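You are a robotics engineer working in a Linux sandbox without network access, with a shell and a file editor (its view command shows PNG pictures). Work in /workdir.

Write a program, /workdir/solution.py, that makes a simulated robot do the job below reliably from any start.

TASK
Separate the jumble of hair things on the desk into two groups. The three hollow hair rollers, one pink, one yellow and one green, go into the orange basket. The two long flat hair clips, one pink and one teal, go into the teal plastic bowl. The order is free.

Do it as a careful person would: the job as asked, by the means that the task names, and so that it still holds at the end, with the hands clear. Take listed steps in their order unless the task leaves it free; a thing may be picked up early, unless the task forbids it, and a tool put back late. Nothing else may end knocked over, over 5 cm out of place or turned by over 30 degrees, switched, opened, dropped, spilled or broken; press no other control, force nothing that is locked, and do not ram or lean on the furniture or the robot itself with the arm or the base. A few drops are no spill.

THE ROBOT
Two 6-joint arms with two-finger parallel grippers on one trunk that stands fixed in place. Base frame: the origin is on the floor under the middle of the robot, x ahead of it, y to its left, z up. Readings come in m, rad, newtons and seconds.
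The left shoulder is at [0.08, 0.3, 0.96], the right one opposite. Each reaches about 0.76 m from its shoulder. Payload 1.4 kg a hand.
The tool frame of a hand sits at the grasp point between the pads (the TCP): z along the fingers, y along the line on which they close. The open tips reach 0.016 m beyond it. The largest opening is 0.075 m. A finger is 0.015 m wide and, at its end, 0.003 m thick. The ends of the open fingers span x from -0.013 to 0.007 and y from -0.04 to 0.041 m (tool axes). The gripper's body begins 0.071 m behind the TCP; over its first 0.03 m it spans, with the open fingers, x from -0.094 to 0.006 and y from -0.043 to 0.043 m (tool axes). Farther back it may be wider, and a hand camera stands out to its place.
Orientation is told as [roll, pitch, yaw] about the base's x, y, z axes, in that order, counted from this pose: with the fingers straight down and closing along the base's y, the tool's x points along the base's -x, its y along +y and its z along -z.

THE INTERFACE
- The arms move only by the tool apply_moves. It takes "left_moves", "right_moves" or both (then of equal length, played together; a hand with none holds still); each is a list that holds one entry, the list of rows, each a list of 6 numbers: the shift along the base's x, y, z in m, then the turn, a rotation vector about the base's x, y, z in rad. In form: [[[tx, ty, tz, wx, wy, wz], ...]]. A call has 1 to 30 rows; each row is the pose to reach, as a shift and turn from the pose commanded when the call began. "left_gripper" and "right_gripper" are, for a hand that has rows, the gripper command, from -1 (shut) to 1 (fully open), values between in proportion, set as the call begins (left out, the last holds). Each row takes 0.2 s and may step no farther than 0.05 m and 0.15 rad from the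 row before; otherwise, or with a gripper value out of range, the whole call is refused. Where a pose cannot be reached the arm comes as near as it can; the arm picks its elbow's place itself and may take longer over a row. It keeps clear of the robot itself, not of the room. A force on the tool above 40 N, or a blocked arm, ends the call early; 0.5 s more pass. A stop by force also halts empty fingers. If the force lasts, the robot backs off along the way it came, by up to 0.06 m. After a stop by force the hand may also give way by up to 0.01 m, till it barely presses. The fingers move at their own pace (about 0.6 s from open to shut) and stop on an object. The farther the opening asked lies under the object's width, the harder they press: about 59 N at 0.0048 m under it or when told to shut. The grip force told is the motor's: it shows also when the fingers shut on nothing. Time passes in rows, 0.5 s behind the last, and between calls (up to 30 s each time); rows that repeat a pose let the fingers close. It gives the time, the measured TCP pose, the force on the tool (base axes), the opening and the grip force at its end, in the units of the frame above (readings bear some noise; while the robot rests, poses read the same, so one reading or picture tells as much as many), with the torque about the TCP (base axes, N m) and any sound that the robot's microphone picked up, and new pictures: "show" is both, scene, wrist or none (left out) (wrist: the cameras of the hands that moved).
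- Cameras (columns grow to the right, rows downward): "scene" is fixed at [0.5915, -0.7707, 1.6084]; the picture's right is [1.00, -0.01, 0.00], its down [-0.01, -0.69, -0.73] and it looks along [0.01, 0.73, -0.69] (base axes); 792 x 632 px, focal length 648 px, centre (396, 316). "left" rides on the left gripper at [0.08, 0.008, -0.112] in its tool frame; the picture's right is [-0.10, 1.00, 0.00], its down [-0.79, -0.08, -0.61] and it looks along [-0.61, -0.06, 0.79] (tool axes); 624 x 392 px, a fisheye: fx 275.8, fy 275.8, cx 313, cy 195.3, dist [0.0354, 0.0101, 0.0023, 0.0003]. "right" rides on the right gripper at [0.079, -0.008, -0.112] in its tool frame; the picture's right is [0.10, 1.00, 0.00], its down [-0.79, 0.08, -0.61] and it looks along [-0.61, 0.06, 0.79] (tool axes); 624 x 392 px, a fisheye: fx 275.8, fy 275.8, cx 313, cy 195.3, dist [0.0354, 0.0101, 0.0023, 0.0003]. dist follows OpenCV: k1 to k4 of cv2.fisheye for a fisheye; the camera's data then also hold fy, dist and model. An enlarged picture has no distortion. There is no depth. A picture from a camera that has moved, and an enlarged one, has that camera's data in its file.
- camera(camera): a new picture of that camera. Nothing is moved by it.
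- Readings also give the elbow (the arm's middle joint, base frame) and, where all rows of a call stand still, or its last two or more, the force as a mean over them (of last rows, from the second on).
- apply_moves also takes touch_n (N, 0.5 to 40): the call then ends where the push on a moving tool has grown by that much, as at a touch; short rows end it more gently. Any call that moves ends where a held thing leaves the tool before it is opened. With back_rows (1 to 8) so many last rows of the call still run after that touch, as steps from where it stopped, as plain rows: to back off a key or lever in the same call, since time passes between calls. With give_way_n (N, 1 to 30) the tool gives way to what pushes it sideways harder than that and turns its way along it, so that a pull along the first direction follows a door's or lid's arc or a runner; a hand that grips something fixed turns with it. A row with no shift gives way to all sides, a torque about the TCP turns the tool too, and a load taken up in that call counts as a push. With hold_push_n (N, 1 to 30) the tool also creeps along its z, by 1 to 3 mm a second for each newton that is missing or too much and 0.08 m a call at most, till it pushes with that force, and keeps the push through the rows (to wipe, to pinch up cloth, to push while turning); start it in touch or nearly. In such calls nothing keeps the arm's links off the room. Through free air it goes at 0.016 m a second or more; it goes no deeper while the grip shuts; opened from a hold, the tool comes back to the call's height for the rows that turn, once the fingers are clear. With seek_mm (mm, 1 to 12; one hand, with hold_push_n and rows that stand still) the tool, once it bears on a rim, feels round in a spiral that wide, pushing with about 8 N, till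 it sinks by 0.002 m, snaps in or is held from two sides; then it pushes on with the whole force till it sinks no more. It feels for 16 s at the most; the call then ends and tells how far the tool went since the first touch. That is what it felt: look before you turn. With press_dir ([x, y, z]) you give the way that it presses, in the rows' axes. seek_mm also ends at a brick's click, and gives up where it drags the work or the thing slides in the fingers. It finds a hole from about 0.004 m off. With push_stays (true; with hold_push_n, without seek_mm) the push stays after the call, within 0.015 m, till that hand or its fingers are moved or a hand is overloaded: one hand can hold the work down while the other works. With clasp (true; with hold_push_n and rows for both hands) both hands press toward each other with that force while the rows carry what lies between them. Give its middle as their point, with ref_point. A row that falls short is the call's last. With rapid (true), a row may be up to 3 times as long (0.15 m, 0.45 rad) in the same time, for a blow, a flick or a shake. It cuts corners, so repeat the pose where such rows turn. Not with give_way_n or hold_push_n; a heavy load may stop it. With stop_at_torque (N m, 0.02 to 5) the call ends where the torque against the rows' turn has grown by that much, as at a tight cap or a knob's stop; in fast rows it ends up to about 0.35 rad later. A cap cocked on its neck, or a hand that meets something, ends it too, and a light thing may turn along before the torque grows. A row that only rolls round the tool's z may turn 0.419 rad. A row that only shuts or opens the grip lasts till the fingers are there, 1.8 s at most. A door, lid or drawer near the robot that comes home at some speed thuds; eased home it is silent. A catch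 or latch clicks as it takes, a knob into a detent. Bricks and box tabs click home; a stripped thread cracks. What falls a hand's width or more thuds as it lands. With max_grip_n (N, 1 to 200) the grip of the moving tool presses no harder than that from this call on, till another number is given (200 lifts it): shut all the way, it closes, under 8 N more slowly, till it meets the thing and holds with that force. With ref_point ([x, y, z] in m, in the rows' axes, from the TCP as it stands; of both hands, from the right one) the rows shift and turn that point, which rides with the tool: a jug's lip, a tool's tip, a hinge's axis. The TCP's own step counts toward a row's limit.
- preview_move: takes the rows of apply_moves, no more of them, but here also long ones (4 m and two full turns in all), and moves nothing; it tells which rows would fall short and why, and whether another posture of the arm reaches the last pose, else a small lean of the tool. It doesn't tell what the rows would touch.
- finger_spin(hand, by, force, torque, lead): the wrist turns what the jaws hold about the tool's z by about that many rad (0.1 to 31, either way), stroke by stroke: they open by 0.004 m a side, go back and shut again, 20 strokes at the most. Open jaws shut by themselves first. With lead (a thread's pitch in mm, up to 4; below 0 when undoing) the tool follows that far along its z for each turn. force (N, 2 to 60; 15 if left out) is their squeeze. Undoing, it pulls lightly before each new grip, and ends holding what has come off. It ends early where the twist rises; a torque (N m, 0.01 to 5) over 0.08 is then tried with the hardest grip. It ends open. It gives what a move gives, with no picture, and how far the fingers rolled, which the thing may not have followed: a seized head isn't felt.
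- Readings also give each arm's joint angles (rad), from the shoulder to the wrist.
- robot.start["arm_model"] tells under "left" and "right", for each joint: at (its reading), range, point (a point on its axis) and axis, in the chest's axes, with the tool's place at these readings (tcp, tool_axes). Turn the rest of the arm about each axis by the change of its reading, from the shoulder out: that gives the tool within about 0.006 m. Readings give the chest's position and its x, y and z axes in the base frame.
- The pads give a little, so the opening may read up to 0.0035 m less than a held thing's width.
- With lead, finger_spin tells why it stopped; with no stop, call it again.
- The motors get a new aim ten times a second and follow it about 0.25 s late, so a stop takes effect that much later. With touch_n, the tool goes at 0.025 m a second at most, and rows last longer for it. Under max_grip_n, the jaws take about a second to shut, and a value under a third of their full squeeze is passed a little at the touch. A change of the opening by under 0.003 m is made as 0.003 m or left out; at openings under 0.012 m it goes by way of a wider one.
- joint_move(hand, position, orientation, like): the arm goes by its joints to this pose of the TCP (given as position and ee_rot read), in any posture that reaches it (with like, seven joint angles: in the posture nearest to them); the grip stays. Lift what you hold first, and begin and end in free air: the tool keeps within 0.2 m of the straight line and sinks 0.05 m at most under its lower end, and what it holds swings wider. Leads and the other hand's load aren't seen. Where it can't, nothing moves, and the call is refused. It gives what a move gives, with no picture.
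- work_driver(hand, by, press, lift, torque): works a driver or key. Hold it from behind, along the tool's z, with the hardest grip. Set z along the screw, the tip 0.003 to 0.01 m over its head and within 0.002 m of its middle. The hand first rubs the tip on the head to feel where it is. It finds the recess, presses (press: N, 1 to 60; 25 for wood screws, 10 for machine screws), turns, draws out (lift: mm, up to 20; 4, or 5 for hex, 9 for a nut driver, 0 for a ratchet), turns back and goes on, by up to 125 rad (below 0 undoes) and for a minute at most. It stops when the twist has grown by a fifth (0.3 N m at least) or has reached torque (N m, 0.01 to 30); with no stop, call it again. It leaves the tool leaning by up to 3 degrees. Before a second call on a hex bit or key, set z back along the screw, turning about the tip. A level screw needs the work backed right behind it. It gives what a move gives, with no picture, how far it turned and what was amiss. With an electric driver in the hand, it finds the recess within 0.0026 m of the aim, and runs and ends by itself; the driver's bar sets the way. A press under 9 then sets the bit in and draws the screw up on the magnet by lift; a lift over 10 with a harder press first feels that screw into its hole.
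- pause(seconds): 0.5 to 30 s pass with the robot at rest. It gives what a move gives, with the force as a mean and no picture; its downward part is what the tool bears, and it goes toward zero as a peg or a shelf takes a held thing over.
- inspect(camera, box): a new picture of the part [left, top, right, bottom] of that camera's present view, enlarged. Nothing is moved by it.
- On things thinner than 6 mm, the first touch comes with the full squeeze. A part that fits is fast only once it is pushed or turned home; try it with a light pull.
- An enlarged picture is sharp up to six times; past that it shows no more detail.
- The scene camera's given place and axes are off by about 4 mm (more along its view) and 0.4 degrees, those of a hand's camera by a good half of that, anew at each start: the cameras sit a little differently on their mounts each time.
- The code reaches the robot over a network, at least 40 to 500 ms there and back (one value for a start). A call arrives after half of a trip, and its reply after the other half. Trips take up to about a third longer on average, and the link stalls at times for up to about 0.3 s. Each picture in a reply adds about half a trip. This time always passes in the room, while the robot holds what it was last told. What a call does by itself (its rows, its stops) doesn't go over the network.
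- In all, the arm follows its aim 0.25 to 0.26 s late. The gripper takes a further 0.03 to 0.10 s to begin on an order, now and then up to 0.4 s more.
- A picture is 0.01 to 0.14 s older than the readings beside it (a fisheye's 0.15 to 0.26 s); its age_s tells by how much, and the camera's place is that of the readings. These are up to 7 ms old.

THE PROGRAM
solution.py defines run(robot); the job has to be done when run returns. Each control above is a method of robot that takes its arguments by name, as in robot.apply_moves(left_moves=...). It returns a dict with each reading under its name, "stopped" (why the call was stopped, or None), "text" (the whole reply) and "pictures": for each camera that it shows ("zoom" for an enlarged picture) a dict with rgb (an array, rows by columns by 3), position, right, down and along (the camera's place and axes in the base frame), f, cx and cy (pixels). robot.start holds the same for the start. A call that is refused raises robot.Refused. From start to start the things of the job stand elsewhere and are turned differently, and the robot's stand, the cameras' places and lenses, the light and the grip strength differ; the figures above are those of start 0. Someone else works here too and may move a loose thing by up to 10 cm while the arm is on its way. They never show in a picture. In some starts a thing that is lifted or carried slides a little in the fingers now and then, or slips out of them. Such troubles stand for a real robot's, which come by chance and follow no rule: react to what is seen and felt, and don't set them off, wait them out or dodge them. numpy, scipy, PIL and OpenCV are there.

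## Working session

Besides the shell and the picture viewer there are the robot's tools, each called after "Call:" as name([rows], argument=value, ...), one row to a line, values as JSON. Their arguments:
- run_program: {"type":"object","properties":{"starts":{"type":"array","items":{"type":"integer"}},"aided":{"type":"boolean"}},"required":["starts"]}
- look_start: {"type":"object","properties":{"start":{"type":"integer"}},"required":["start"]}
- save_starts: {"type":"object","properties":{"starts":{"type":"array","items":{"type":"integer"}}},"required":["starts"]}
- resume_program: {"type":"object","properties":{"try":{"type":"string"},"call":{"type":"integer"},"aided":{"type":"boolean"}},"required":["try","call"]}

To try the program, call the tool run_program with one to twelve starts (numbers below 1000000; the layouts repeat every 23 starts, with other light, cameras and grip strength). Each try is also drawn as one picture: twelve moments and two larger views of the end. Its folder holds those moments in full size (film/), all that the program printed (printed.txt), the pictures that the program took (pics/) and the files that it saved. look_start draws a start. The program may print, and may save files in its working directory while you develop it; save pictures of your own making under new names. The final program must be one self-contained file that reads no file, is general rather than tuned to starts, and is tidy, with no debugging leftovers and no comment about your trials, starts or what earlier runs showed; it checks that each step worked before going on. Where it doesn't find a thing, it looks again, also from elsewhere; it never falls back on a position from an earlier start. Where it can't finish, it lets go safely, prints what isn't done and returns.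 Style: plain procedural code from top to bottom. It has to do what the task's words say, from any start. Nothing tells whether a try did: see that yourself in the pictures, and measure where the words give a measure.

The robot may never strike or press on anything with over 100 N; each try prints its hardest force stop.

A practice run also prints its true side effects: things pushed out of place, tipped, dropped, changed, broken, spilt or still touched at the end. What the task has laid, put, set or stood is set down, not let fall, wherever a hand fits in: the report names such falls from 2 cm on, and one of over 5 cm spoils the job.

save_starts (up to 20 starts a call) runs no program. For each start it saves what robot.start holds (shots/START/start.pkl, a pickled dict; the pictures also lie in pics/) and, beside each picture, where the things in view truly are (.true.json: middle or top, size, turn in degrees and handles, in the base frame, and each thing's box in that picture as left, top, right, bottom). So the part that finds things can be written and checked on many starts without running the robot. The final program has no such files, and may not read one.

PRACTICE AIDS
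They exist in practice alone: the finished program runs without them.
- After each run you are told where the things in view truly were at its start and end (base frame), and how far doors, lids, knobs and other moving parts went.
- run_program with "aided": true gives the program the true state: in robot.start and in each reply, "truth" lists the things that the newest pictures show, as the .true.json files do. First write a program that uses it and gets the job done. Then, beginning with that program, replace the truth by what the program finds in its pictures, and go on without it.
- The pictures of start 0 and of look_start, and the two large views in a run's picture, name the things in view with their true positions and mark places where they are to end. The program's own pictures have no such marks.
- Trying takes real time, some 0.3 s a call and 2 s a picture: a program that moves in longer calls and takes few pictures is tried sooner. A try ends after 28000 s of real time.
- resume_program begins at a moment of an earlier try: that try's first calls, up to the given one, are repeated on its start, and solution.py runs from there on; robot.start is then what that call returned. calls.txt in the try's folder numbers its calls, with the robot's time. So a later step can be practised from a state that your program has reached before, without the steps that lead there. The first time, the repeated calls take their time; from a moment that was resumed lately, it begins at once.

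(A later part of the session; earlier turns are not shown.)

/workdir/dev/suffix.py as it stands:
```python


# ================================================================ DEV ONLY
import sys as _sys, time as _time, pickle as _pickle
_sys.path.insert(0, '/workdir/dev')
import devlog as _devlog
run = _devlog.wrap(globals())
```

```bash
cd /workdir && cat build.sh && wc -l src/*.py && cat src/a_model.py src/b_see.py
```

```text
#!/bin/bash
cd /workdir; cat src/a_model.py src/b_see.py src/c_plan.py src/d_act.py > solution.py
[ "$1" = dev ] && cat dev/suffix.py >> solution.py
[ "$2" = drops ] && echo "_DROPS = True" >> solution.py
python3 -c "import ast;ast.parse(open('/workdir/solution.py').read())"; wc -l solution.py
  287 src/a_model.py
  377 src/b_see.py
  206 src/c_plan.py
  256 src/d_act.py
 1126 total
"""Sort the hair rollers into the orange basket and the hair clips into the teal bowl.

The things are found by colour and outline. One Kalman filter holds their poses together with the
errors of the cameras and of the arms' readings, so each look also calibrates the hand that looks.
Grasps, releases and paths are searched against a model of the hand and of what is on the desk.
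Lengths are in m and angles in rad; a pose is a pair (position, rotation matrix).
"""
import cv2
import numpy as np
from scipy.spatial.transform import Rotation

DESK = 0.843
DESK_AREA = np.array([[0.36, -0.68], [0.83, 0.68]])
HANDS = ("left", "right")
UP = np.array([0.0, 0.0, 1.0])
FINGERS_DOWN = np.diag([-1.0, 1.0, -1.0])
LOOKOUTS = [(0.45, 0.27, 1.07, 0.44), (0.54, 0.25, 1.08, 0.7), (0.46, 0.11, 1.08, 0.5)]  # x, y, z, tilt
STILL = [[[0.0] * 6]]
FULL_GAP = 0.075
GRIP_N = 20
LET_GO = 0.012  # how much wider than a thing the fingers open to release it
LIFT = 0.6  # the share of the way of approach that a gripped thing is first lifted along

# Sections of a finger in the tool frame: z, least x, greatest x, thickness.
FINGER = [(0.0145, -0.006, 0.006, 0.003), (0.003, -0.013, 0.007, 0.004), (-0.013, -0.026, 0.008, 0.007),
          (-0.028, -0.043, 0.008, 0.015), (-0.045, -0.075, 0.009, 0.024), (-0.058, -0.09, 0.009, 0.026)]
# Balls (x, y, z, radius) in the tool frame: the gripper's plate, its motor, the camera's rod, the camera.
HAND_BODY = np.array(
    [(x, y, -0.073, 0.015) for x in (-0.081, -0.056, -0.031, -0.006) for y in (-0.035, -0.012, 0.012, 0.035)]
    + [(-0.044, 0, z, 0.031) for z in (-0.1, -0.125, -0.15, -0.175)] + [(-0.085, 0, -0.097, 0.015)]
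    + [(x, 0, -0.119, 0.008) for x in np.arange(-0.008, 0.07, 0.015)]
    + [(0.088, y, -0.121, 0.018) for y in (-0.009, 0.009)])


# ---------------------------------------------------------------- the things

def lathe(profile, count=36):
    """Corners of a body of revolution with the given (radius, height) profile."""
    turn = np.arange(count) * 2 * np.pi / count
    return np.concatenate([np.c_[r * np.cos(turn), r * np.sin(turn), np.full(count, z)] for r, z in profile])


def prism(profile, width):
    """Corners of a prism with the given (x, z) profile."""
    return np.array([(x, y, z) for x, z in profile for y in (-width / 2, width / 2)])


def describe_things():
    """Each thing's colour and shape: convex parts for the cameras, balls and walls for the planner.

    Rollers and clips have their origin in the middle and their length along x; the rest stand on their origin.
    """
    things = {
        "basket": dict(kind="container", colour="orange",
                       parts=[lathe([(0.134, 0.1045), (0.132, 0.107), (0.125, 0.1)], 48),
                              lathe([(0.126, 0.1), (0.107, 0.024), (0.096, 0.008), (0.08, 0.0)])],
                       wall=np.array([(0, 0.003), (0.078, 0.003), (0.094, 0.011), (0.104, 0.026),
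                                      (0.123, 0.106), (0.135, 0.106)])),
        "bowl": dict(kind="container", colour="teal",
                     parts=[lathe([(0.0645, 0.059), (0.048, 0.0)]),
                            prism([(0.06, 0.051), (0.06, 0.056), (0.0995, 0.056), (0.0995, 0.051)], 0.026)],
                     wall=np.array([(0, 0.003), (0.046, 0.003), (0.062, 0.059), (0.0645, 0.059)])),
        "pin box": dict(kind="box", colour="blue",
                        parts=[prism([(-0.065, 0), (-0.065, 0.17), (0.065, 0.17), (0.065, 0)], 0.03)]),
    }
    for thing in things.values():
        thing.update(goal=None, rests=np.eye(3)[None])
    for colour, width in (("pink", 0.036), ("green", 0.04), ("yellow", 0.03)):
        rings = lathe([(width / 2 - 0.004, z) for z in (-0.0275, 0, 0.0275)], 8)[:, ::-1]
        things[colour + " roller"] = dict(
            kind="roller", colour=colour, goal="basket", width=width, balls=np.c_[rings, np.full(24, 0.004)],
            parts=[lathe([(width / 2, -0.031), (width / 2, 0.031)], 16)[:, ::-1]],
            rests=Rotation.from_euler("y", [[-np.pi / 2], [0]]).as_matrix())
    for colour in ("pink", "teal"):
        balls = [(x, y, z, 0.003) for y in (-0.0035, 0.0035) for x, z in
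                 [(x, -0.004) for x in np.linspace(-0.047, 0.047, 7)] + [(0, 0.001), (0.024, 0.004), (0.047, 0.011)]]
        things[colour + " clip"] = dict(
            kind="clip", colour=colour, goal="bowl", width=0.013, balls=np.array(balls),
            parts=[prism([(-0.05, -0.007), (-0.05, -0.003), (-0.022, 0.0025), (0.02, 0.006), (0.02, -0.007)], 0.013),
                   prism([(0, -0.007), (0, -0.004), (0.05, -0.004), (0.05, -0.007)], 0.013),
                   prism([(0.015, -0.003), (0.015, 0.0047), (0.05, 0.014), (0.05, 0.011)], 0.013)],
            rests=Rotation.from_euler("x", [[0], [np.pi / 2], [-np.pi / 2]]).as_matrix())
    for thing in things.values():
        # "where" is None (not found), "desk", "goal", or the hand that holds it.
        thing.update(corners=np.concatenate(thing["parts"]), blocks=[p for p in thing["parts"] if len(p) <= 10],
                     where=None, pose=None, best_score=0, handled=False, tries=0)
        thing["area"] = np.ptp(thing["corners"], axis=0)[:2].prod()
    return things


# ---------------------------------------------------------------- the arms

def turned(rotvec):
    return Rotation.from_rotvec(rotvec).as_matrix()


def turn_between(first, second):
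    return Rotation.from_matrix(second @ np.swapaxes(first, -1, -2)).as_rotvec()


def placed(points, position, rotation):
    """Points of a body at one pose or at each of a batch of poses."""
    return position[..., None, :] + points @ np.swapaxes(rotation, -1, -2)


def read_pose(reading, hand):
    return (np.array(reading[hand + "_position"]),
            Rotation.from_euler("xyz", reading[hand + "_ee_rot"]).as_matrix() @ FINGERS_DOWN)


def picture_pose(picture):
    axes = np.column_stack([picture["right"], picture["down"], picture["along"]])
    return np.array(picture["position"]), Rotation.from_matrix(axes).as_matrix()


def describe_arm(start, hand):
    """Link lengths, joint limits and the camera's mount, from what the robot tells of itself."""
    model, chest = start["arm_model"][hand], np.array(start["chest position"])
    point, roll_axis = np.array(model["point"]) + chest, np.array(model["axis"][6])
    wrist = point[6] + roll_axis * ((point[5] - point[6]) @ roll_axis)
    upper, fore = point[3] - point[1], point[4] - point[3]
    straight = model["at"][3] - np.arccos(upper @ fore / np.linalg.norm(upper) / np.linalg.norm(fore))
    limits = np.delete(model["range"], 2, axis=0) + [0.07, -0.07]
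    limits[0], limits[2, 0], limits[4] = (-1.3, 1.3), straight + 0.28, (-1.2, 1.2)
    position, rotation = read_pose(start, hand)
    eye, axes = picture_pose(start["pictures"][hand])
    return dict(base=np.r_[point[0, :2], point[1, 2]], shoulder=np.linalg.norm((point[1] - point[0])[:2]),
                upper=np.linalg.norm(upper), fore=np.linalg.norm(fore), link=np.linalg.norm(wrist - point[4]),
                wrist=np.array(model["tool_axes"]) @ (wrist - chest - model["tcp"]), straight=straight,
                limits=limits, mount=((eye - position) @ rotation, rotation.T @ axes))


def arm_points(arm, joints):
    """Shoulder, elbow, forearm's end and wrist for joints (swing, shoulder, elbow, pitch, yaw, roll)."""
    swing, lift, elbow, pitch = np.moveaxis(joints[..., :4], -1, 0)
    slope = np.stack([np.full_like(lift, np.pi / 2), lift, lift + elbow - arm["straight"], lift + elbow + pitch], -1)
    length = np.array([arm["shoulder"], arm["upper"], arm["fore"], arm["link"]])
    out, up = np.cumsum(length * np.sin(slope), -1), np.cumsum(length * np.cos(slope), -1)
    return arm["base"] + np.stack([out * np.cos(swing)[..., None], out * np.sin(swing)[..., None], up], -1)


def forward(arm, joints):
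    flat = joints.reshape(-1, 6)
    rotation = (Rotation.from_euler("ZY", np.c_[flat[:, 0], flat[:, 1:4].sum(1)]).as_matrix()
                @ Rotation.from_euler("XZ", -flat[:, 4:]).as_matrix()).reshape(joints.shape[:-1] + (3, 3))
    return arm_points(arm, joints)[..., 3, :] - rotation @ arm["wrist"], rotation


def inverse(arm, position, rotation):
    """Joints for a tool pose; the elbow comes out straight where the pose is too far away."""
    wrist = position + rotation @ arm["wrist"] - arm["base"]
    swing = np.arctan2(wrist[..., 1], wrist[..., 0])
    out = np.stack([np.cos(swing), np.sin(swing), np.zeros_like(swing)], -1)
    along = rotation[..., 2]
    slope = np.arctan2((along * out).sum(-1), along[..., 2]) % (2 * np.pi)
    yaw = np.arcsin(np.clip((along * np.cross(UP, out)).sum(-1), -1, 1))
    across = out * np.cos(slope)[..., None] - UP * np.sin(slope)[..., None]
    roll = np.arctan2((rotation[..., 1] * across).sum(-1), (rotation[..., 0] * across).sum(-1))
    reach = (wrist * out).sum(-1) - arm["shoulder"] - arm["link"] * np.sin(slope)
    rise = wrist[..., 2] - arm["link"] * np.cos(slope)
    upper, fore = arm["upper"], arm["fore"]
    bend = np.arccos(np.clip((reach ** 2 + rise ** 2 - upper ** 2 - fore ** 2) / (2 * upper * fore), -1, 1))
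    lift = np.arctan2(reach, rise) - np.arctan2(fore * np.sin(bend), upper + fore * np.cos(bend))
    elbow = bend + arm["straight"]
    return np.stack([swing, lift, elbow, slope - lift - elbow, yaw, roll], -1)


def hand_balls(gap):
    """Balls that fill the hand, in the tool frame, with the fingers that far apart."""
    fingers = [(x, side * (gap + thick) / 2, z, thick / 2) for side in (-1, 1) for z, back, front, thick in FINGER
               for x in np.linspace(back + thick / 2, front - thick / 2, 3 if z > 0 else 4)]
    return np.vstack([fingers, HAND_BODY])


def link_balls(arm, joints):
    """Centres and radii of balls that fill the arm from the shoulder to the wrist."""
    shoulder, elbow, end, wrist = np.moveaxis(arm_points(arm, joints), -2, 0)
    side = np.stack([-np.sin(joints[..., 0]), np.cos(joints[..., 0]), np.zeros(joints.shape[:-1])], -1)
    motor = np.cross((wrist - end) / arm["link"], side)
    knuckle = elbow + 0.05 * np.cross((end - elbow) / arm["fore"], side)
    centres = ([wrist + 0.05 * motor, wrist + 0.075 * motor, (wrist + end) / 2 + 0.04 * motor]
               + [a + t * (b - a) for a, b in ((end, knuckle), (elbow, shoulder)) for t in np.arange(6) / 5])
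    return np.stack(centres, -2), np.full(len(centres), 0.042)


# ---------------------------------------------------------------- what is believed

def new_world(robot):
    """The things, the arms and the filter, whose state is the errors of all that is given or believed."""
    things = describe_things()
    # Scene camera: shift, turn. Arm: joint offsets, base shift, camera shift, camera turn. Thing: shift, turn.
    spreads = {"scene": [0.006] * 3 + [0.008] * 3}
    drifts = {"scene": [0.0002] * 6}
    for hand in HANDS:
        spreads[hand] = [0.015, 0.025, 0.025, 0.04, 0.03, 0.05] + [0.01] * 3 + [0.002] * 3 + [0.004] * 3
        drifts[hand] = [0.001] * 3 + [0.003] * 3 + [0.001] * 3 + [0] * 6
    for name in things:
        spreads[name], drifts[name] = [0.01] * 6, [0.0007, 0.0007, 0, 0, 0, 0.01]
    ends = np.cumsum([len(spread) for spread in spreads.values()])
    world = dict(robot=robot, things=things, arms={hand: describe_arm(robot.start, hand) for hand in HANDS},
                 scene=picture_pose(robot.start["pictures"]["scene"]), random=np.random.default_rng(0),
                 slots={name: np.arange(end - len(spreads[name]), end) for name, end in zip(spreads, ends)},
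                 state=np.zeros(ends[-1]), cov=np.diag(np.concatenate(list(spreads.values())) ** 2),
                 drift=np.concatenate(list(drifts.values())))
    note_reading(world, robot.start)
    return world


def note_reading(world, reading):
    for hand, arm in world["arms"].items():
        arm.update(joints=inverse(arm, *read_pose(reading, hand)), gap=reading[hand + "_finger_gap"],
                   force=np.array(reading[hand + "_ft_force"]))


def errors(world, name):
    return world["state"][world["slots"][name]]


def true_joints(world, hand):
    return world["arms"][hand]["joints"] + errors(world, hand)[:6]


def true_arm(world, hand):
    """The arm as calibrated. Its joints are the read ones plus their offsets."""
    arm, error = world["arms"][hand], errors(world, hand)
    limits = arm["limits"] + error[:6, None]
    limits[2, 0] = max(limits[2, 0], arm["straight"] + 0.2)
    return dict(arm, base=arm["base"] + error[6:9], limits=limits)


def hand_pose(world, hand):
    return forward(true_arm(world, hand), true_joints(world, hand))


def camera_pose(world, camera):
    error = errors(world, camera)
    if camera == "scene":
        return world["scene"][0] + error[:3], turned(error[3:]) @ world["scene"][1]
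    (position, rotation), (eye, axes) = hand_pose(world, camera), world["arms"][camera]["mount"]
    return position + rotation @ (eye + error[9:12]), rotation @ turned(error[12:]) @ axes


def own_pose(world, name):
    """A thing's pose in the base frame or, while it is held, in the tool frame."""
    (position, rotation), error = world["things"][name]["pose"], errors(world, name)
    return position + error[:3], turned(error[3:]) @ rotation


def thing_pose(world, name):
    position, rotation = own_pose(world, name)
    if world["things"][name]["where"] not in HANDS:
        return position, rotation
    tcp, tool = hand_pose(world, world["things"][name]["where"])
    return tcp + tool @ position, tool @ rotation


def set_thing(world, name, where, pose):
    """Start a thing's estimate afresh, loose in the ways in which it can move there."""
    spread = [0.0015, 0.0005, 0.0015, 0.01, 0.04, 0.01] if where in HANDS else [0.008, 0.008, 0.0005, 0.01, 0.01, 0.15]
    slots = world["slots"][name]
    world["things"][name].update(where=where, pose=pose)
    world["state"][slots] = world["cov"][slots, :] = world["cov"][:, slots] = 0
    world["cov"][slots, slots] = np.square(spread)


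def known(world):
    return [name for name, thing in world["things"].items() if thing["where"]]


def held_by(world, hand):
    return next((name for name, thing in world["things"].items() if thing["where"] == hand), None)


def minimise(world, cost, pool, step, bounds=(-np.inf, np.inf), rounds=16, parents=24):
    """Let the best of a pool of parameter vectors descend by shrinking random steps; gives the winner and its cost."""
    value, random = cost(pool), world["random"]
    for size, keep in zip(np.geomspace(1.3, 0.2, rounds), np.geomspace(parents, 1, rounds).astype(int)):
< truncated lines 289-410 >
...e"], camera, points).astype(np.int32)), 1)
    return mask > 0


def mouth(world, view, name):
    return silhouette(world, view, name, [lathe(world["things"][name]["wall"][-2:-1])])


def alike(world, name, other):
    """Whether colour alone cannot be trusted to tell two things apart."""
    colours = {world["things"][name]["colour"], world["things"][other]["colour"]}
    return len(colours) == 1 or colours == {"yellow", "orange"}


def outline_misses(parts, eye, edge, outward, slack):
    """How far edge rays pass outside a thing's outline (rad), with the outline's normal and distance there."""
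    found = []
    for part in parts:
        distance = np.linalg.norm(part - eye, axis=1)
        toward = (part - eye) / distance[:, None]
        middle = toward.mean(0) / np.linalg.norm(toward.mean(0))
        flat = toward @ np.linalg.svd(middle[None])[2][1:].T / np.maximum(toward @ middle, 0.02)[:, None]
        ring = cv2.convexHull(flat.astype(np.float32), returnPoints=False)[:, 0]
        normals = np.cross(toward[ring], toward[np.roll(ring, 1)])
        normals *= -np.sign(normals @ middle)[:, None] / (np.linalg.norm(normals, axis=1, keepdims=True) + 1e-12)
        side = ((edge + slack * outward) @ normals.T).argmax(1)
        first, second = ring[side], ring[side - 1]
        to_first, to_second = (np.linalg.norm(edge - toward[end], axis=1) for end in (first, second))
        depth = (distance[first] * to_second + distance[second] * to_first) / (to_first + to_second + 1e-12)
        found.append(np.c_[(edge * normals[side]).sum(1), normals[side], depth, (edge @ normals.T).max(1)])
    found = np.array(found)
    found = found[found[..., 5].argmin(0), np.arange(len(edge))]
    return found[:, 0], found[:, 1:4], found[:, 4]


def sensitivity(world, pose_of, name, owners):
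    """A pose, and its motion (shift at the base's origin, turn) for each entry of the filter's state."""
    position, rotation = pose_of(world, name)
    motion = np.zeros((6, len(world["state"])))
    for slot in np.concatenate([world["slots"][owner] for owner in owners if owner in world["slots"]]):
        world["state"][slot] += 1e-5
        moved, rotated = pose_of(world, name)
        world["state"][slot] -= 1e-5
        turn = (rotated @ rotation.T)[[2, 0, 1], [1, 2, 0]]
        motion[:, slot] = np.r_[moved - position - np.cross(turn, position), turn] / 1e-5
    return position, rotation, motion


def usable_edges(world, view):
    """For each thing outside the containers, the edges of its colour that no other thing can have made."""
    eye, things = camera_pose(world, view["camera"])[0], world["things"]
    distance = {name: np.linalg.norm(thing_pose(world, name)[0] - eye)
                for name in known(world) if things[name]["where"] != "goal"}
    cover = {name: grown(silhouette(world, view, name), 3) for name in distance}
    edges = {}
    for name in distance:
        pixels, edge, outward = view["edges"][things[name]["colour"]]
        keep = np.ones(len(pixels), bool)
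        for other in set(distance) - {name}:
            if (distance[other] < distance[name] or things[name]["where"] in HANDS
                    or things[name]["goal"] and alike(world, name, other)):
                keep &= ~cover[other][pixels[:, 1], pixels[:, 0]]
        if keep.any():
            edges[name] = edge[keep], outward[keep]
    return edges


def fit_outlines(world, views):
    """The filter's update: lay the things' outlines on the colour edges, with a gate that narrows."""
    prior, cov = world["state"].copy(), world["cov"]
    prior_weight = np.linalg.inv(cov)
    for step, slack in enumerate(np.geomspace(2.5, 0.02, 12)):
        if step % 4 == 0:
            edges = [usable_edges(world, view) for view in views]
            motions = {name: sensitivity(world, thing_pose, name, (name, world["things"][name]["where"]))[2]
                       for name in known(world)}
        weight, pull = prior_weight.copy(), prior_weight @ (prior - world["state"])
        for view, usable in zip(views, edges):
            eye, axes, camera_motion = sensitivity(world, camera_pose, view["camera"], (view["camera"],))
            for name, (edge, outward) in usable.items():
                thing, pose = world["things"][name], thing_pose(world, name)
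                edge, outward = edge @ axes.T, outward @ axes.T
                parts = [placed(part, *pose) for part in thing["parts"]]
                miss, normal, depth = outline_misses(parts, eye, edge, outward, 0.01 * slack)
                point = eye + edge * depth[:, None]
                slope = np.c_[normal, np.cross(point, normal)] / depth[:, None] @ (camera_motion - motions[name])
                noise = np.hypot(0.6 / view["picture"]["f"], 0.0005 / depth)
                gate = np.maximum(2.5 * noise, slack * np.sqrt((slope @ cov * slope).sum(1)))
                trust = np.maximum(1 - (miss / gate / 2) ** 2, 0) ** 2 * ((normal * outward).sum(1) > 0.7)
                if thing["kind"] == "container":  # their feet lie in deep shade
                    trust *= point[:, 2] > DESK + 0.025
                if thing["where"] in HANDS:  # only an end that sticks out of the fingers' shade tells of a slide
                    tcp, tool = hand_pose(world, thing["where"])
                    trust *= (np.abs(normal @ tool[:, 1]) < 0.7) * (((point - tcp) @ tool)[:, ::2].max(1) > 0.014)
                trust *= 1 / max(3, trust.sum() / 16) / (gate / 2.5) ** 2
                weight += slope.T @ (slope * trust[:, None])
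                pull -= slope.T @ (miss * trust)
        world["state"] += np.linalg.solve(weight, pull)
    world["cov"] = np.linalg.inv(weight)


def evidence(world, views, name, where):
    """For each view a map of what speaks for (1) or against (-1) the thing, in such a place, covering a pixel."""
    things, charts = world["things"], []
    thing = things[name]
    for view in views:
        if where == "goal":
            inside = mouth(world, view, thing["goal"])
            coloured = view["patches"][thing["colour"]] & inside
            against = view["masks"][things[thing["goal"]]["colour"]] & ~grown(coloured | ~inside, 2)
        else:
            coloured, against = view["patches"][thing["colour"]].copy(), ~view["blind"]
            for other in set(known(world)) - {name}:
                cover = grown(silhouette(world, view, other), 2)
                against &= ~cover
                if alike(world, name, other):
                    coloured &= ~cover
                elif other == thing["goal"]:
                    coloured &= ~(cover if thing["handled"] else mouth(world, view, other))
        charts.append(np.where(coloured, 1, -1 * against).astype(np.float32))
    return charts


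def support(world, views, charts, name, positions, rotations):
    """For a batch of poses: how well the colour fills the thing's silhouette and ends there, and how much is in sight.

    Both are summed over the views; one that shows the thing's whole side adds about 1.
    """
    thing = world["things"][name]
    joins = np.cumsum([len(part) for part in thing["parts"]])[:-1]
    score, in_sight = np.zeros(len(positions)), np.zeros(len(positions))
    for view, chart in zip(views, charts):
        camera = camera_pose(world, view["camera"])
        for n, pixels in enumerate(project(view["picture"], camera, placed(thing["corners"], positions, rotations))):
            low, high, offset = pixels.min(0), pixels.max(0), positions[n] - camera[0]
            if np.any(high < 0) or np.any(low > chart.shape[::-1]) or offset @ camera[1][:, 2] < 0:
                continue
            cell = (high - low).max() / 56
            origin = (low + high) / 2 - 40 * cell
            inside = np.zeros((80, 80), np.uint8)
            for part in np.split(((pixels - origin) / cell * 16).astype(np.int32), joins):
                cv2.fillConvexPoly(inside, cv2.convexHull(part), 1, shift=4)
            around = grown(inside, int(0.22 * np.sqrt(np.count_nonzero(inside)))) & (inside == 0)
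            patch = cv2.warpAffine(chart, np.c_[np.eye(2) * cell, origin - 0.5], (80, 80),
                                   flags=cv2.INTER_LINEAR | cv2.WARP_INVERSE_MAP)
            share = (cell * np.linalg.norm(offset) / view["picture"]["f"]) ** 2 / thing["area"]
            gain = share * (patch[inside > 0].sum() - np.maximum(patch[around], 0).sum())
            # A view that speaks against the pose counts less, for something unknown may be in the way.
            weight = 1 if gain > 0 else 0.4
            score[n] += weight * gain
            in_sight[n] += weight * share * np.count_nonzero(patch[inside > 0])
    return score, in_sight


def search(world, views, name, where):
    """The best resting pose for a thing on the desk or in its container, and its support."""
    thing, charts, spots = world["things"][name], evidence(world, views, name, where), []
    size = np.ptp(thing["corners"], axis=0)
    for view, chart in zip(views, charts):
        eye, axes = camera_pose(world, view["camera"])
        _, _, stats, middles = cv2.connectedComponentsWithStats((chart > 0).astype(np.uint8))
        for area, ray in zip(stats[1:, cv2.CC_STAT_AREA], rays(view["picture"], middles[1:]) @ axes.T):
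            depth = (DESK + size[2] / 2 - eye[2]) / min(ray[2], -1e-3)
            spot, share = (eye + depth * ray)[:2], area * (depth / view["picture"]["f"]) ** 2 / thing["area"]
            if share > 0.15 and np.all(spot > DESK_AREA[0] - 0.03) and np.all(spot < DESK_AREA[1] + 0.03):
                spots.append(spot)

    def poses(guess, rest):
        x, y, yaw, lift, slant = guess.T
        rotation = Rotation.from_euler("ZY", np.c_[yaw, slant]).as_matrix() @ thing["rests"][rest]
        return np.c_[x, y, DESK + lift - (rotation[:, 2] @ thing["corners"].T).min(1)], rotation

    def cost(guess, rest):
        # Of two that look alike, the farther one is the image in the mirror.
        unlikely = np.maximum(guess[:, 0] - 0.75, 0)
        if thing["best_score"]:
            far = np.linalg.norm(guess[:, :2] - thing_pose(world, name)[0][:2], axis=1) > 0.13
            unlikely += far * min(thing["best_score"], 1.2)
        share = 1 if rest == 0 else 0.95 if thing["handled"] else 0.7
        return unlikely - share * support(world, views, charts, name, *poses(guess, rest))[0]

    lift, slant = (0.035, 0.6) if where == "goal" and thing["kind"] == "clip" else (0, 0)
    bounds = np.r_[DESK_AREA[0], -7, 0, -slant], np.r_[DESK_AREA[1], 7, lift, slant]
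    step = np.array([0.004 + 0.05 * size[0]] * 2 + [0.25, lift / 3, slant / 3])
    best = None, 0.0
    for spot in spots:
        for rest in range(len(thing["rests"])):
            pool = world["random"].uniform(*bounds, (80, 5))
            pool[:, :2] = np.clip(spot + world["random"].normal(size=(80, 2)) * 1.5 * step[:2], *DESK_AREA)
            # The outline says little about which end is which, so the other way round is tried as well.
            for _ in range(2):
                guess, value = minimise(world, lambda g: cost(g, rest), pool, step, bounds, rounds=7, parents=5)
                if -value > best[1]:
                    best = tuple(part[0] for part in poses(guess[None], rest)), -value
                if -value < max(best[1] - 0.4, 0.15):
                    break
                turns = [np.pi] if thing["goal"] else np.linspace(0, 2 * np.pi, 48)
                pool = np.array([[*guess[:2], (guess[2] + turn) % (2 * np.pi), *guess[3:]] for turn in turns])
    return best


def apart(thing, pose, other):
    """How far two poses of a thing lie apart, taking those that look alike as the same."""
    distances = np.linalg.norm(placed(thing["corners"], *pose)[:, None] - placed(thing["corners"], *other), axis=2)
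    return max(distances.min(0).max(), distances.min(1).max())


def recheck(world, views, name):
    """Test where a thing is believed to be against the best other pose for it. True if the belief changed."""
    thing, score, in_sight = world["things"][name], 0.0, 0.0
    pose = thing_pose(world, name) if thing["where"] else None
    places = ["desk", "goal"] if thing["handled"] and not alike(world, name, thing["goal"]) else ["desk"]
    if thing["where"] in places:
        charts = evidence(world, views, name, thing["where"])
        (score,), (in_sight,) = support(world, views, charts, name, pose[0][None], pose[1][None])
    put_away, rivals = thing["where"] == "goal", []
    if score <= (0.05 if put_away else max(0.85 * in_sight, 0.5)):
        for where in places if pose is None or score < -0.08 else ["desk"]:
            other, found = search(world, views, name, where)
            needed = 0.3 if where == "goal" else 1.1 if put_away else 0.45 if pose is None else 0.25
            lead = 0.04 + 0.08 * score if found > thing["best_score"] else 0.3
            if found > max(score + lead, needed) and (pose is None or apart(thing, pose, other) > 0.012):
                rivals.append((found - needed, where, other, found))
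    if rivals:
        _, where, other, score = max(rivals)
        set_thing(world, name, where, other)
    gone = thing["where"] == "desk" and thing["goal"] and score < -0.15
    thing.update(where=None if gone else thing["where"], best_score=max(thing["best_score"], score))
    return bool(rivals or gone)


def allow_for_drift(world):
    """Between looks all errors wander a little, and a held thing may sink or swing between the pads."""
    world["cov"] += np.diag(world["drift"] ** 2)
    for hand in HANDS:
        name = held_by(world, hand)
        if name:
            sink = 0.003 * np.r_[hand_pose(world, hand)[1][2] * [1, 0, 1], 0, 0, 0]
            swing = 0.06 * np.r_[np.cross([0, 1, 0], own_pose(world, name)[0]), 0, 1, 0]
            world["cov"][np.ix_(*[world["slots"][name]] * 2)] += np.outer(sink, sink) + np.outer(swing, swing)


def absorb(world, pictures):
    """Bring the beliefs up to date with new pictures; gives the things whose belief had to be replaced."""
    allow_for_drift(world)
    things, state, cov = world["things"], world["state"].copy(), world["cov"].copy()
    views = [new_view(world, camera, picture) for camera, picture in pictures.items()]
    fit_outlines(world, views)
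    changed = []
    for name, thing in things.items():
        before = thing_pose(world, name)[0] if thing["where"] else None
        if thing["where"] in HANDS or not recheck(world, views, name):
            continue
        changed.append(name)
        for rider in things:
            if things[rider]["goal"] == name and things[rider]["where"] == "goal":
                position, rotation = thing_pose(world, rider)
                set_thing(world, rider, "goal", (position + thing_pose(world, name)[0] - before, rotation))
    if changed:
        world.update(state=state, cov=cov)
        for name in changed:
            set_thing(world, name, things[name]["where"], things[name]["pose"])
        fit_outlines(world, views)
    return changed
```

```bash
cd /workdir && cat src/c_plan.py
```

```text
# ---------------------------------------------------------------- planning

def beyond(excess):
    """Signed distance from a block, given how far points lie beyond it along each of its axes."""
    return np.sqrt(sum(np.maximum(e, 0) ** 2 for e in excess)) + np.minimum(np.maximum.reduce(excess), 0)


def distance_to(thing, points):
    """Distance of points, in a thing's own frame, from its surface."""
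    x, y, z = points.T
    if thing["kind"] == "roller":
        return beyond([np.abs(x) - 0.0315, np.hypot(y, z) - thing["width"] / 2])
    distances = [beyond(list(np.maximum(block.min(0) - points, points - block.max(0)).T)) for block in thing["blocks"]]
    if thing["kind"] == "container":
        radius = np.hypot(x, y)
        for (r0, z0), (out, up) in zip(thing["wall"], np.diff(thing["wall"], axis=0)):
            share = np.clip(((radius - r0) * out + (z - z0) * up) / (out ** 2 + up ** 2), 0, 1)
            distances.append(np.sqrt((radius - r0 - share * out) ** 2 + (z - z0 - share * up) ** 2) - 0.002)
    return np.minimum.reduce(distances)


def obstacles_for(world, hand, skip=None):
    """Shape, pose and leeway of what the hand has to keep off. What is already put away may be brushed."""
    other = HANDS[1 - HANDS.index(hand)]
    block = np.array([[-0.1, -0.05, -0.25], [0.11, 0.05, 0.016]])
    found = [(dict(kind="box", blocks=[block], corners=block), hand_pose(world, other), 0)]
    for name in known(world):
        thing = world["things"][name]
        if name != skip and thing["where"] != hand:
            found.append((thing, thing_pose(world, name), 0.002 if thing["where"] == "goal" else 0))
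    return found


def clearance(obstacles, centres, radii):
    points = centres.reshape(-1, 3)
    room, square = points[:, 2] - DESK + 0.005, np.einsum("ij,ij->i", points, points)
    for thing, (position, rotation), leeway in obstacles:
        span = np.linalg.norm(thing["corners"], axis=1).max() + 0.06
        near = np.flatnonzero(square - 2 * points @ position < span ** 2 - position @ position)
        room[near] = np.minimum(room[near], distance_to(thing, (points[near] - position) @ rotation) + leeway)
    return room.reshape(centres.shape[:-1]) - radii


def risk(obstacles, balls, pose, doubt):
    """About 1 where balls at that pose touch something; it fades with the room they have, measured in doubts."""
    room = clearance(obstacles, placed(balls[:, :3], *pose), balls[:, 3])
    depth = -room / (doubt + 0.025 * np.linalg.norm(balls[:, :3], axis=1))
    each = np.exp(np.minimum(depth, 0)) + 2 * np.maximum(depth, 0)
    return each.max(-1) + 0.05 * each.sum(-1)


def strain(arm, joints):
    """Cost of joints that are beyond their limits, or near the stretched arm."""
    over = np.maximum(arm["limits"][:, 0] - joints, joints - arm["limits"][:, 1])
    return 25 * np.maximum(over, 0).sum(-1) + 3 * np.maximum(over + 0.3, 0)[..., 2] ** 2


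def approach_cost(world, hand, obstacles, gap, tcp, tool, back):
    """Cost of coming straight to tool poses, with the fingers that far apart, from an offset behind them."""
    arm = true_arm(world, hand)
    positions = tcp[:, None] + np.array([0, 0.2, 0.5, 1])[:, None] * back[:, None]
    rotations = np.repeat(tool[:, None], 4, axis=1)
    joints = inverse(arm, positions[:, ::3], rotations[:, ::3])
    short = np.linalg.norm(forward(arm, joints)[0] - positions[:, ::3], axis=-1)
    links = np.exp(-clearance(obstacles, *link_balls(arm, joints[:, 0])).min(-1) / 0.01)
    return ((strain(arm, joints) + 200 * short).max(1) + links + joints[:, 0, 4:] ** 2 @ [0.15, 0.02]
            + risk(obstacles, hand_balls(gap), (positions, rotations), 0.002).max(1)
            + 15 * trespass(world, placed(HAND_BODY[:, :3], tcp, tool)))


def trespass(world, points):
    """How far low points stray from the area that the things and the robot span, to where unknown things may be."""
    spanned = [placed(world["things"][name]["corners"], *thing_pose(world, name)) for name in known(world)]
    spanned = np.vstack(spanned + [arm["base"] for arm in world["arms"].values()])
    sides = lathe([(1, 0)], 24)
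    outside = (points @ sides.T - (spanned @ sides.T).max(0)).max(-1) - 0.02
    return np.maximum(np.minimum(outside, DESK + 0.2 - points[..., 2]), 0).max(-1)


def tool_and_back(guess, distance):
    """The tool's rotation for (heading, lean of the closing line, pitch, steepness), and the offset it comes from."""
    tool = Rotation.from_euler("ZXY", guess[:, :3] * [1, 1, -1]).as_matrix() @ FINGERS_DOWN
    back = guess[:, 3:4] * UP - (1 - guess[:, 3:4]) * tool[..., 2]
    return tool, distance * back / np.linalg.norm(back, axis=1, keepdims=True)


def grasp_poses(world, name, gap, guess):
    """Tool poses for a grip across a thing; the last parameters tell where along it, and how deep in the fingers."""
    position, rotation = thing_pose(world, name)
    axis, guess = rotation[:, 0], guess.copy()
    if abs(axis[2]) < 0.7:
        facing = np.arctan2(axis[1], axis[0])
        guess[:, 0] = facing + np.pi * np.round((guess[:, 0] - facing) / np.pi)
    tool, back = tool_and_back(guess, 0.06)
    tcp = position + guess[:, 4:5] * axis + 0.002 * tool[..., 0] + guess[:, 5:6] * tool[..., 2]
    tips = np.array([(x, side * (gap / 2 + 0.002), z) for side in (-1, 1)
                     for x, z in ((0.005, 0.016), (-0.005, 0.016), (-0.013, 0.003))])
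    too_low = np.maximum(DESK + 0.0006 - placed(tips, tcp, tool)[..., 2].min(1), 0)
    return tcp + back * (too_low / back[:, 2])[:, None], tool, back


def best_plan(world, poses, cost, least, greatest, earlier):
    """The cheapest parameters with their poses. An earlier plan is only touched up, as long as it stays good."""
    span, value = greatest - least + 1e-9, np.inf
    if earlier and np.all((earlier["guess"] >= least) & (earlier["guess"] <= greatest)):
        guess, value = minimise(world, lambda g: cost(g) + 300 * (((g - earlier["guess"]) / span) ** 2).sum(1),
                                earlier["guess"][None], span / 60, (least, greatest), rounds=5)
    if not earlier or value > earlier["cost"] + 0.6:
        pool = world["random"].uniform(least, greatest, (2000, len(span)))
        guess, value = minimise(world, cost, pool, span / 10, (least, greatest), rounds=30, parents=48)
    tcp, tool, back = (part[0] for part in poses(guess[None]))
    return dict(cost=value, guess=guess, tcp=tcp, tool=tool, back=back)


def plan_grasp(world, hand, name, earlier=None):
    """The best grip on a thing with that hand, and the opening for it."""
    thing, (position, rotation) = world["things"][name], thing_pose(world, name)
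    everything, others = obstacles_for(world, hand), obstacles_for(world, hand, skip=name)
    # Lean, pitch, steepness, place along the thing, depth: least, greatest, best, and the miss that costs 1.
    if rotation[2, 0] > 0.7:
        ranges = [(-0.3, 0.3, 0, 0.25), (-0.3, 1.3, 0.66, 0.9), (0.25, 1, 0.6, 2),
                  (0, 0.023, 0.017, 0.02), (-0.008, 0.006, 0.001, 0.014)]
    elif thing["kind"] == "roller":
        ranges = [(-1.1, 1.1, 0, 2), (-0.5, 1, 0.2, 1.2), (0.25, 1, 0.5, 2),
                  (-0.02, 0.02, 0, 0.025), (-0.008, 0.004, 0.001, 0.014)]
    else:
        ranges = [(-0.7, 0.7, 0, 0.45), (-0.5, 1, 0.05, 0.9), (0.25, 1, 0.5, 2),
                  (-0.032, 0.036, 0.012, 0.03), (0, 0, 0, 1)]
    least, greatest, best, miss = np.array([(-np.pi, np.pi, 0, 20)] + ranges).T

    def poses(guess):
        return grasp_poses(world, name, gap, guess)

    def cost(guess):
        tcp, tool, back = poses(guess)
        return (approach_cost(world, hand, everything, gap, tcp, tool, back) + (((guess - best) / miss) ** 2).sum(1)
                + risk(others, thing["balls"], (position + LIFT * back, rotation), 0.002))

    plans, gaps = [], thing["width"] + np.array([0.016, 0.03] if thing["kind"] == "roller" else [0.014, 0.02])
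    for gap in [earlier["gap"]] if earlier else gaps:
        plans.append(dict(best_plan(world, poses, cost, least, greatest, earlier), gap=gap))
    return min(plans, key=lambda plan: plan["cost"])


def release_poses(world, name, guess):
    """Tool poses that hold a thing in its container; the last parameters tell where, and how far from resting."""
    thing, (position, rotation) = world["things"][name], own_pose(world, name)
    tool, back = tool_and_back(guess, 0.05)
    corners = placed(thing["corners"], guess[:, 4:] * [1, 1, -1], tool @ rotation)
    floor = np.interp(np.hypot(corners[..., 0], corners[..., 1]) + 0.001, *world["things"][thing["goal"]]["wall"].T)
    middle = np.c_[thing_pose(world, thing["goal"])[0][:2] + guess[:, 4:6], DESK + (floor - corners[..., 2]).max(1)]
    return middle - tool @ position, tool, back


def plan_release(world, hand, name, earlier=None):
    """The best way to set a held thing into its container: low, steady, and with room for the hand."""
    thing, (position, rotation) = world["things"][name], own_pose(world, name)
    everything, others = obstacles_for(world, hand), obstacles_for(world, hand, skip=thing["goal"])
    gap, span = thing["width"] + LET_GO, world["things"][thing["goal"]]["wall"][1, 0] - 0.012
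    least, greatest = np.array([(-np.pi, np.pi), (-1.1, 1.1), (-0.6, 1.2), (0.3, 1),
                                (-span, span), (-span, span), (0.004, 0.03)]).T

    def poses(guess):
        return release_poses(world, name, guess)

    def cost(guess):
        tcp, tool, back = poses(guess)
        middle, axes = tcp + tool @ position, tool @ rotation
        fall = middle[:, 2] - DESK - thing["width"] / 2
        if thing["kind"] == "roller":
            tilt = np.arccos(np.minimum(np.abs(axes[:, 2, 0]), 1))
            fall -= (0.0315 - thing["width"] / 2) * np.exp(-(tilt / 0.3) ** 4)
        on_the_way = [risk(everything, thing["balls"], (middle + share * back, axes), 0.002) for share in (0.5, 1)]
        return (30 * fall + (fall / 0.045) ** 4 + (guess[:, 6] / 0.025) ** 4
                + risk(others, thing["balls"], (middle, axes), 0.003) + np.maximum(*on_the_way)
                + approach_cost(world, hand, everything, gap, tcp, tool, back))

    return dict(best_plan(world, poses, cost, least, greatest, earlier), gap=gap)


def plan_path(world, hand, end):
    """Joints along a curve from where the arm is to the given ones that keeps off everything, and its worst risk."""
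    arm, start, obstacles = true_arm(world, hand), true_joints(world, hand), obstacles_for(world, hand)
    balls, name = hand_balls(arm["gap"]), held_by(world, hand)
    if name:
        load = world["things"][name]["balls"]
        balls = np.vstack([balls, np.c_[placed(load[:, :3], *own_pose(world, name)), load[:, 3]]])

    def curve(bends, count):
        t = np.linspace(0, 1, count)[:, None]
        return start + t * (end - start) + 3 * t * (1 - t) * ((1 - t) * bends[..., None, :6] + t * bends[..., None, 6:])

    def cost(bends):
        joints = curve(bends, 22)
        pose = forward(arm, joints)
        danger = risk(obstacles, balls, pose, 0.008) + strain(arm, joints)
        danger += np.exp(-clearance(obstacles, *link_balls(arm, joints)).min(-1) / 0.012)
        steps = np.linalg.norm(np.diff(pose[0], axis=1), axis=-1) + 0.002
        return (steps * (1.5 + 10 * (danger[:, 1:] + danger[:, :-1]))).sum(1) + danger.max(1) + 0.05 * (bends ** 2).sum(1)

    pool = world["random"].normal(size=(100, 12)) * world["random"].uniform(0, 0.25, (100, 1))
    pool[:, [1, 7]] -= world["random"].uniform(0, 0.5, (100, 2))
    path = curve(minimise(world, cost, pool, 0.12, rounds=14, parents=6)[0], 80)
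    return path, risk(obstacles, balls, forward(arm, path[6:-6]), 0.002).max()
```

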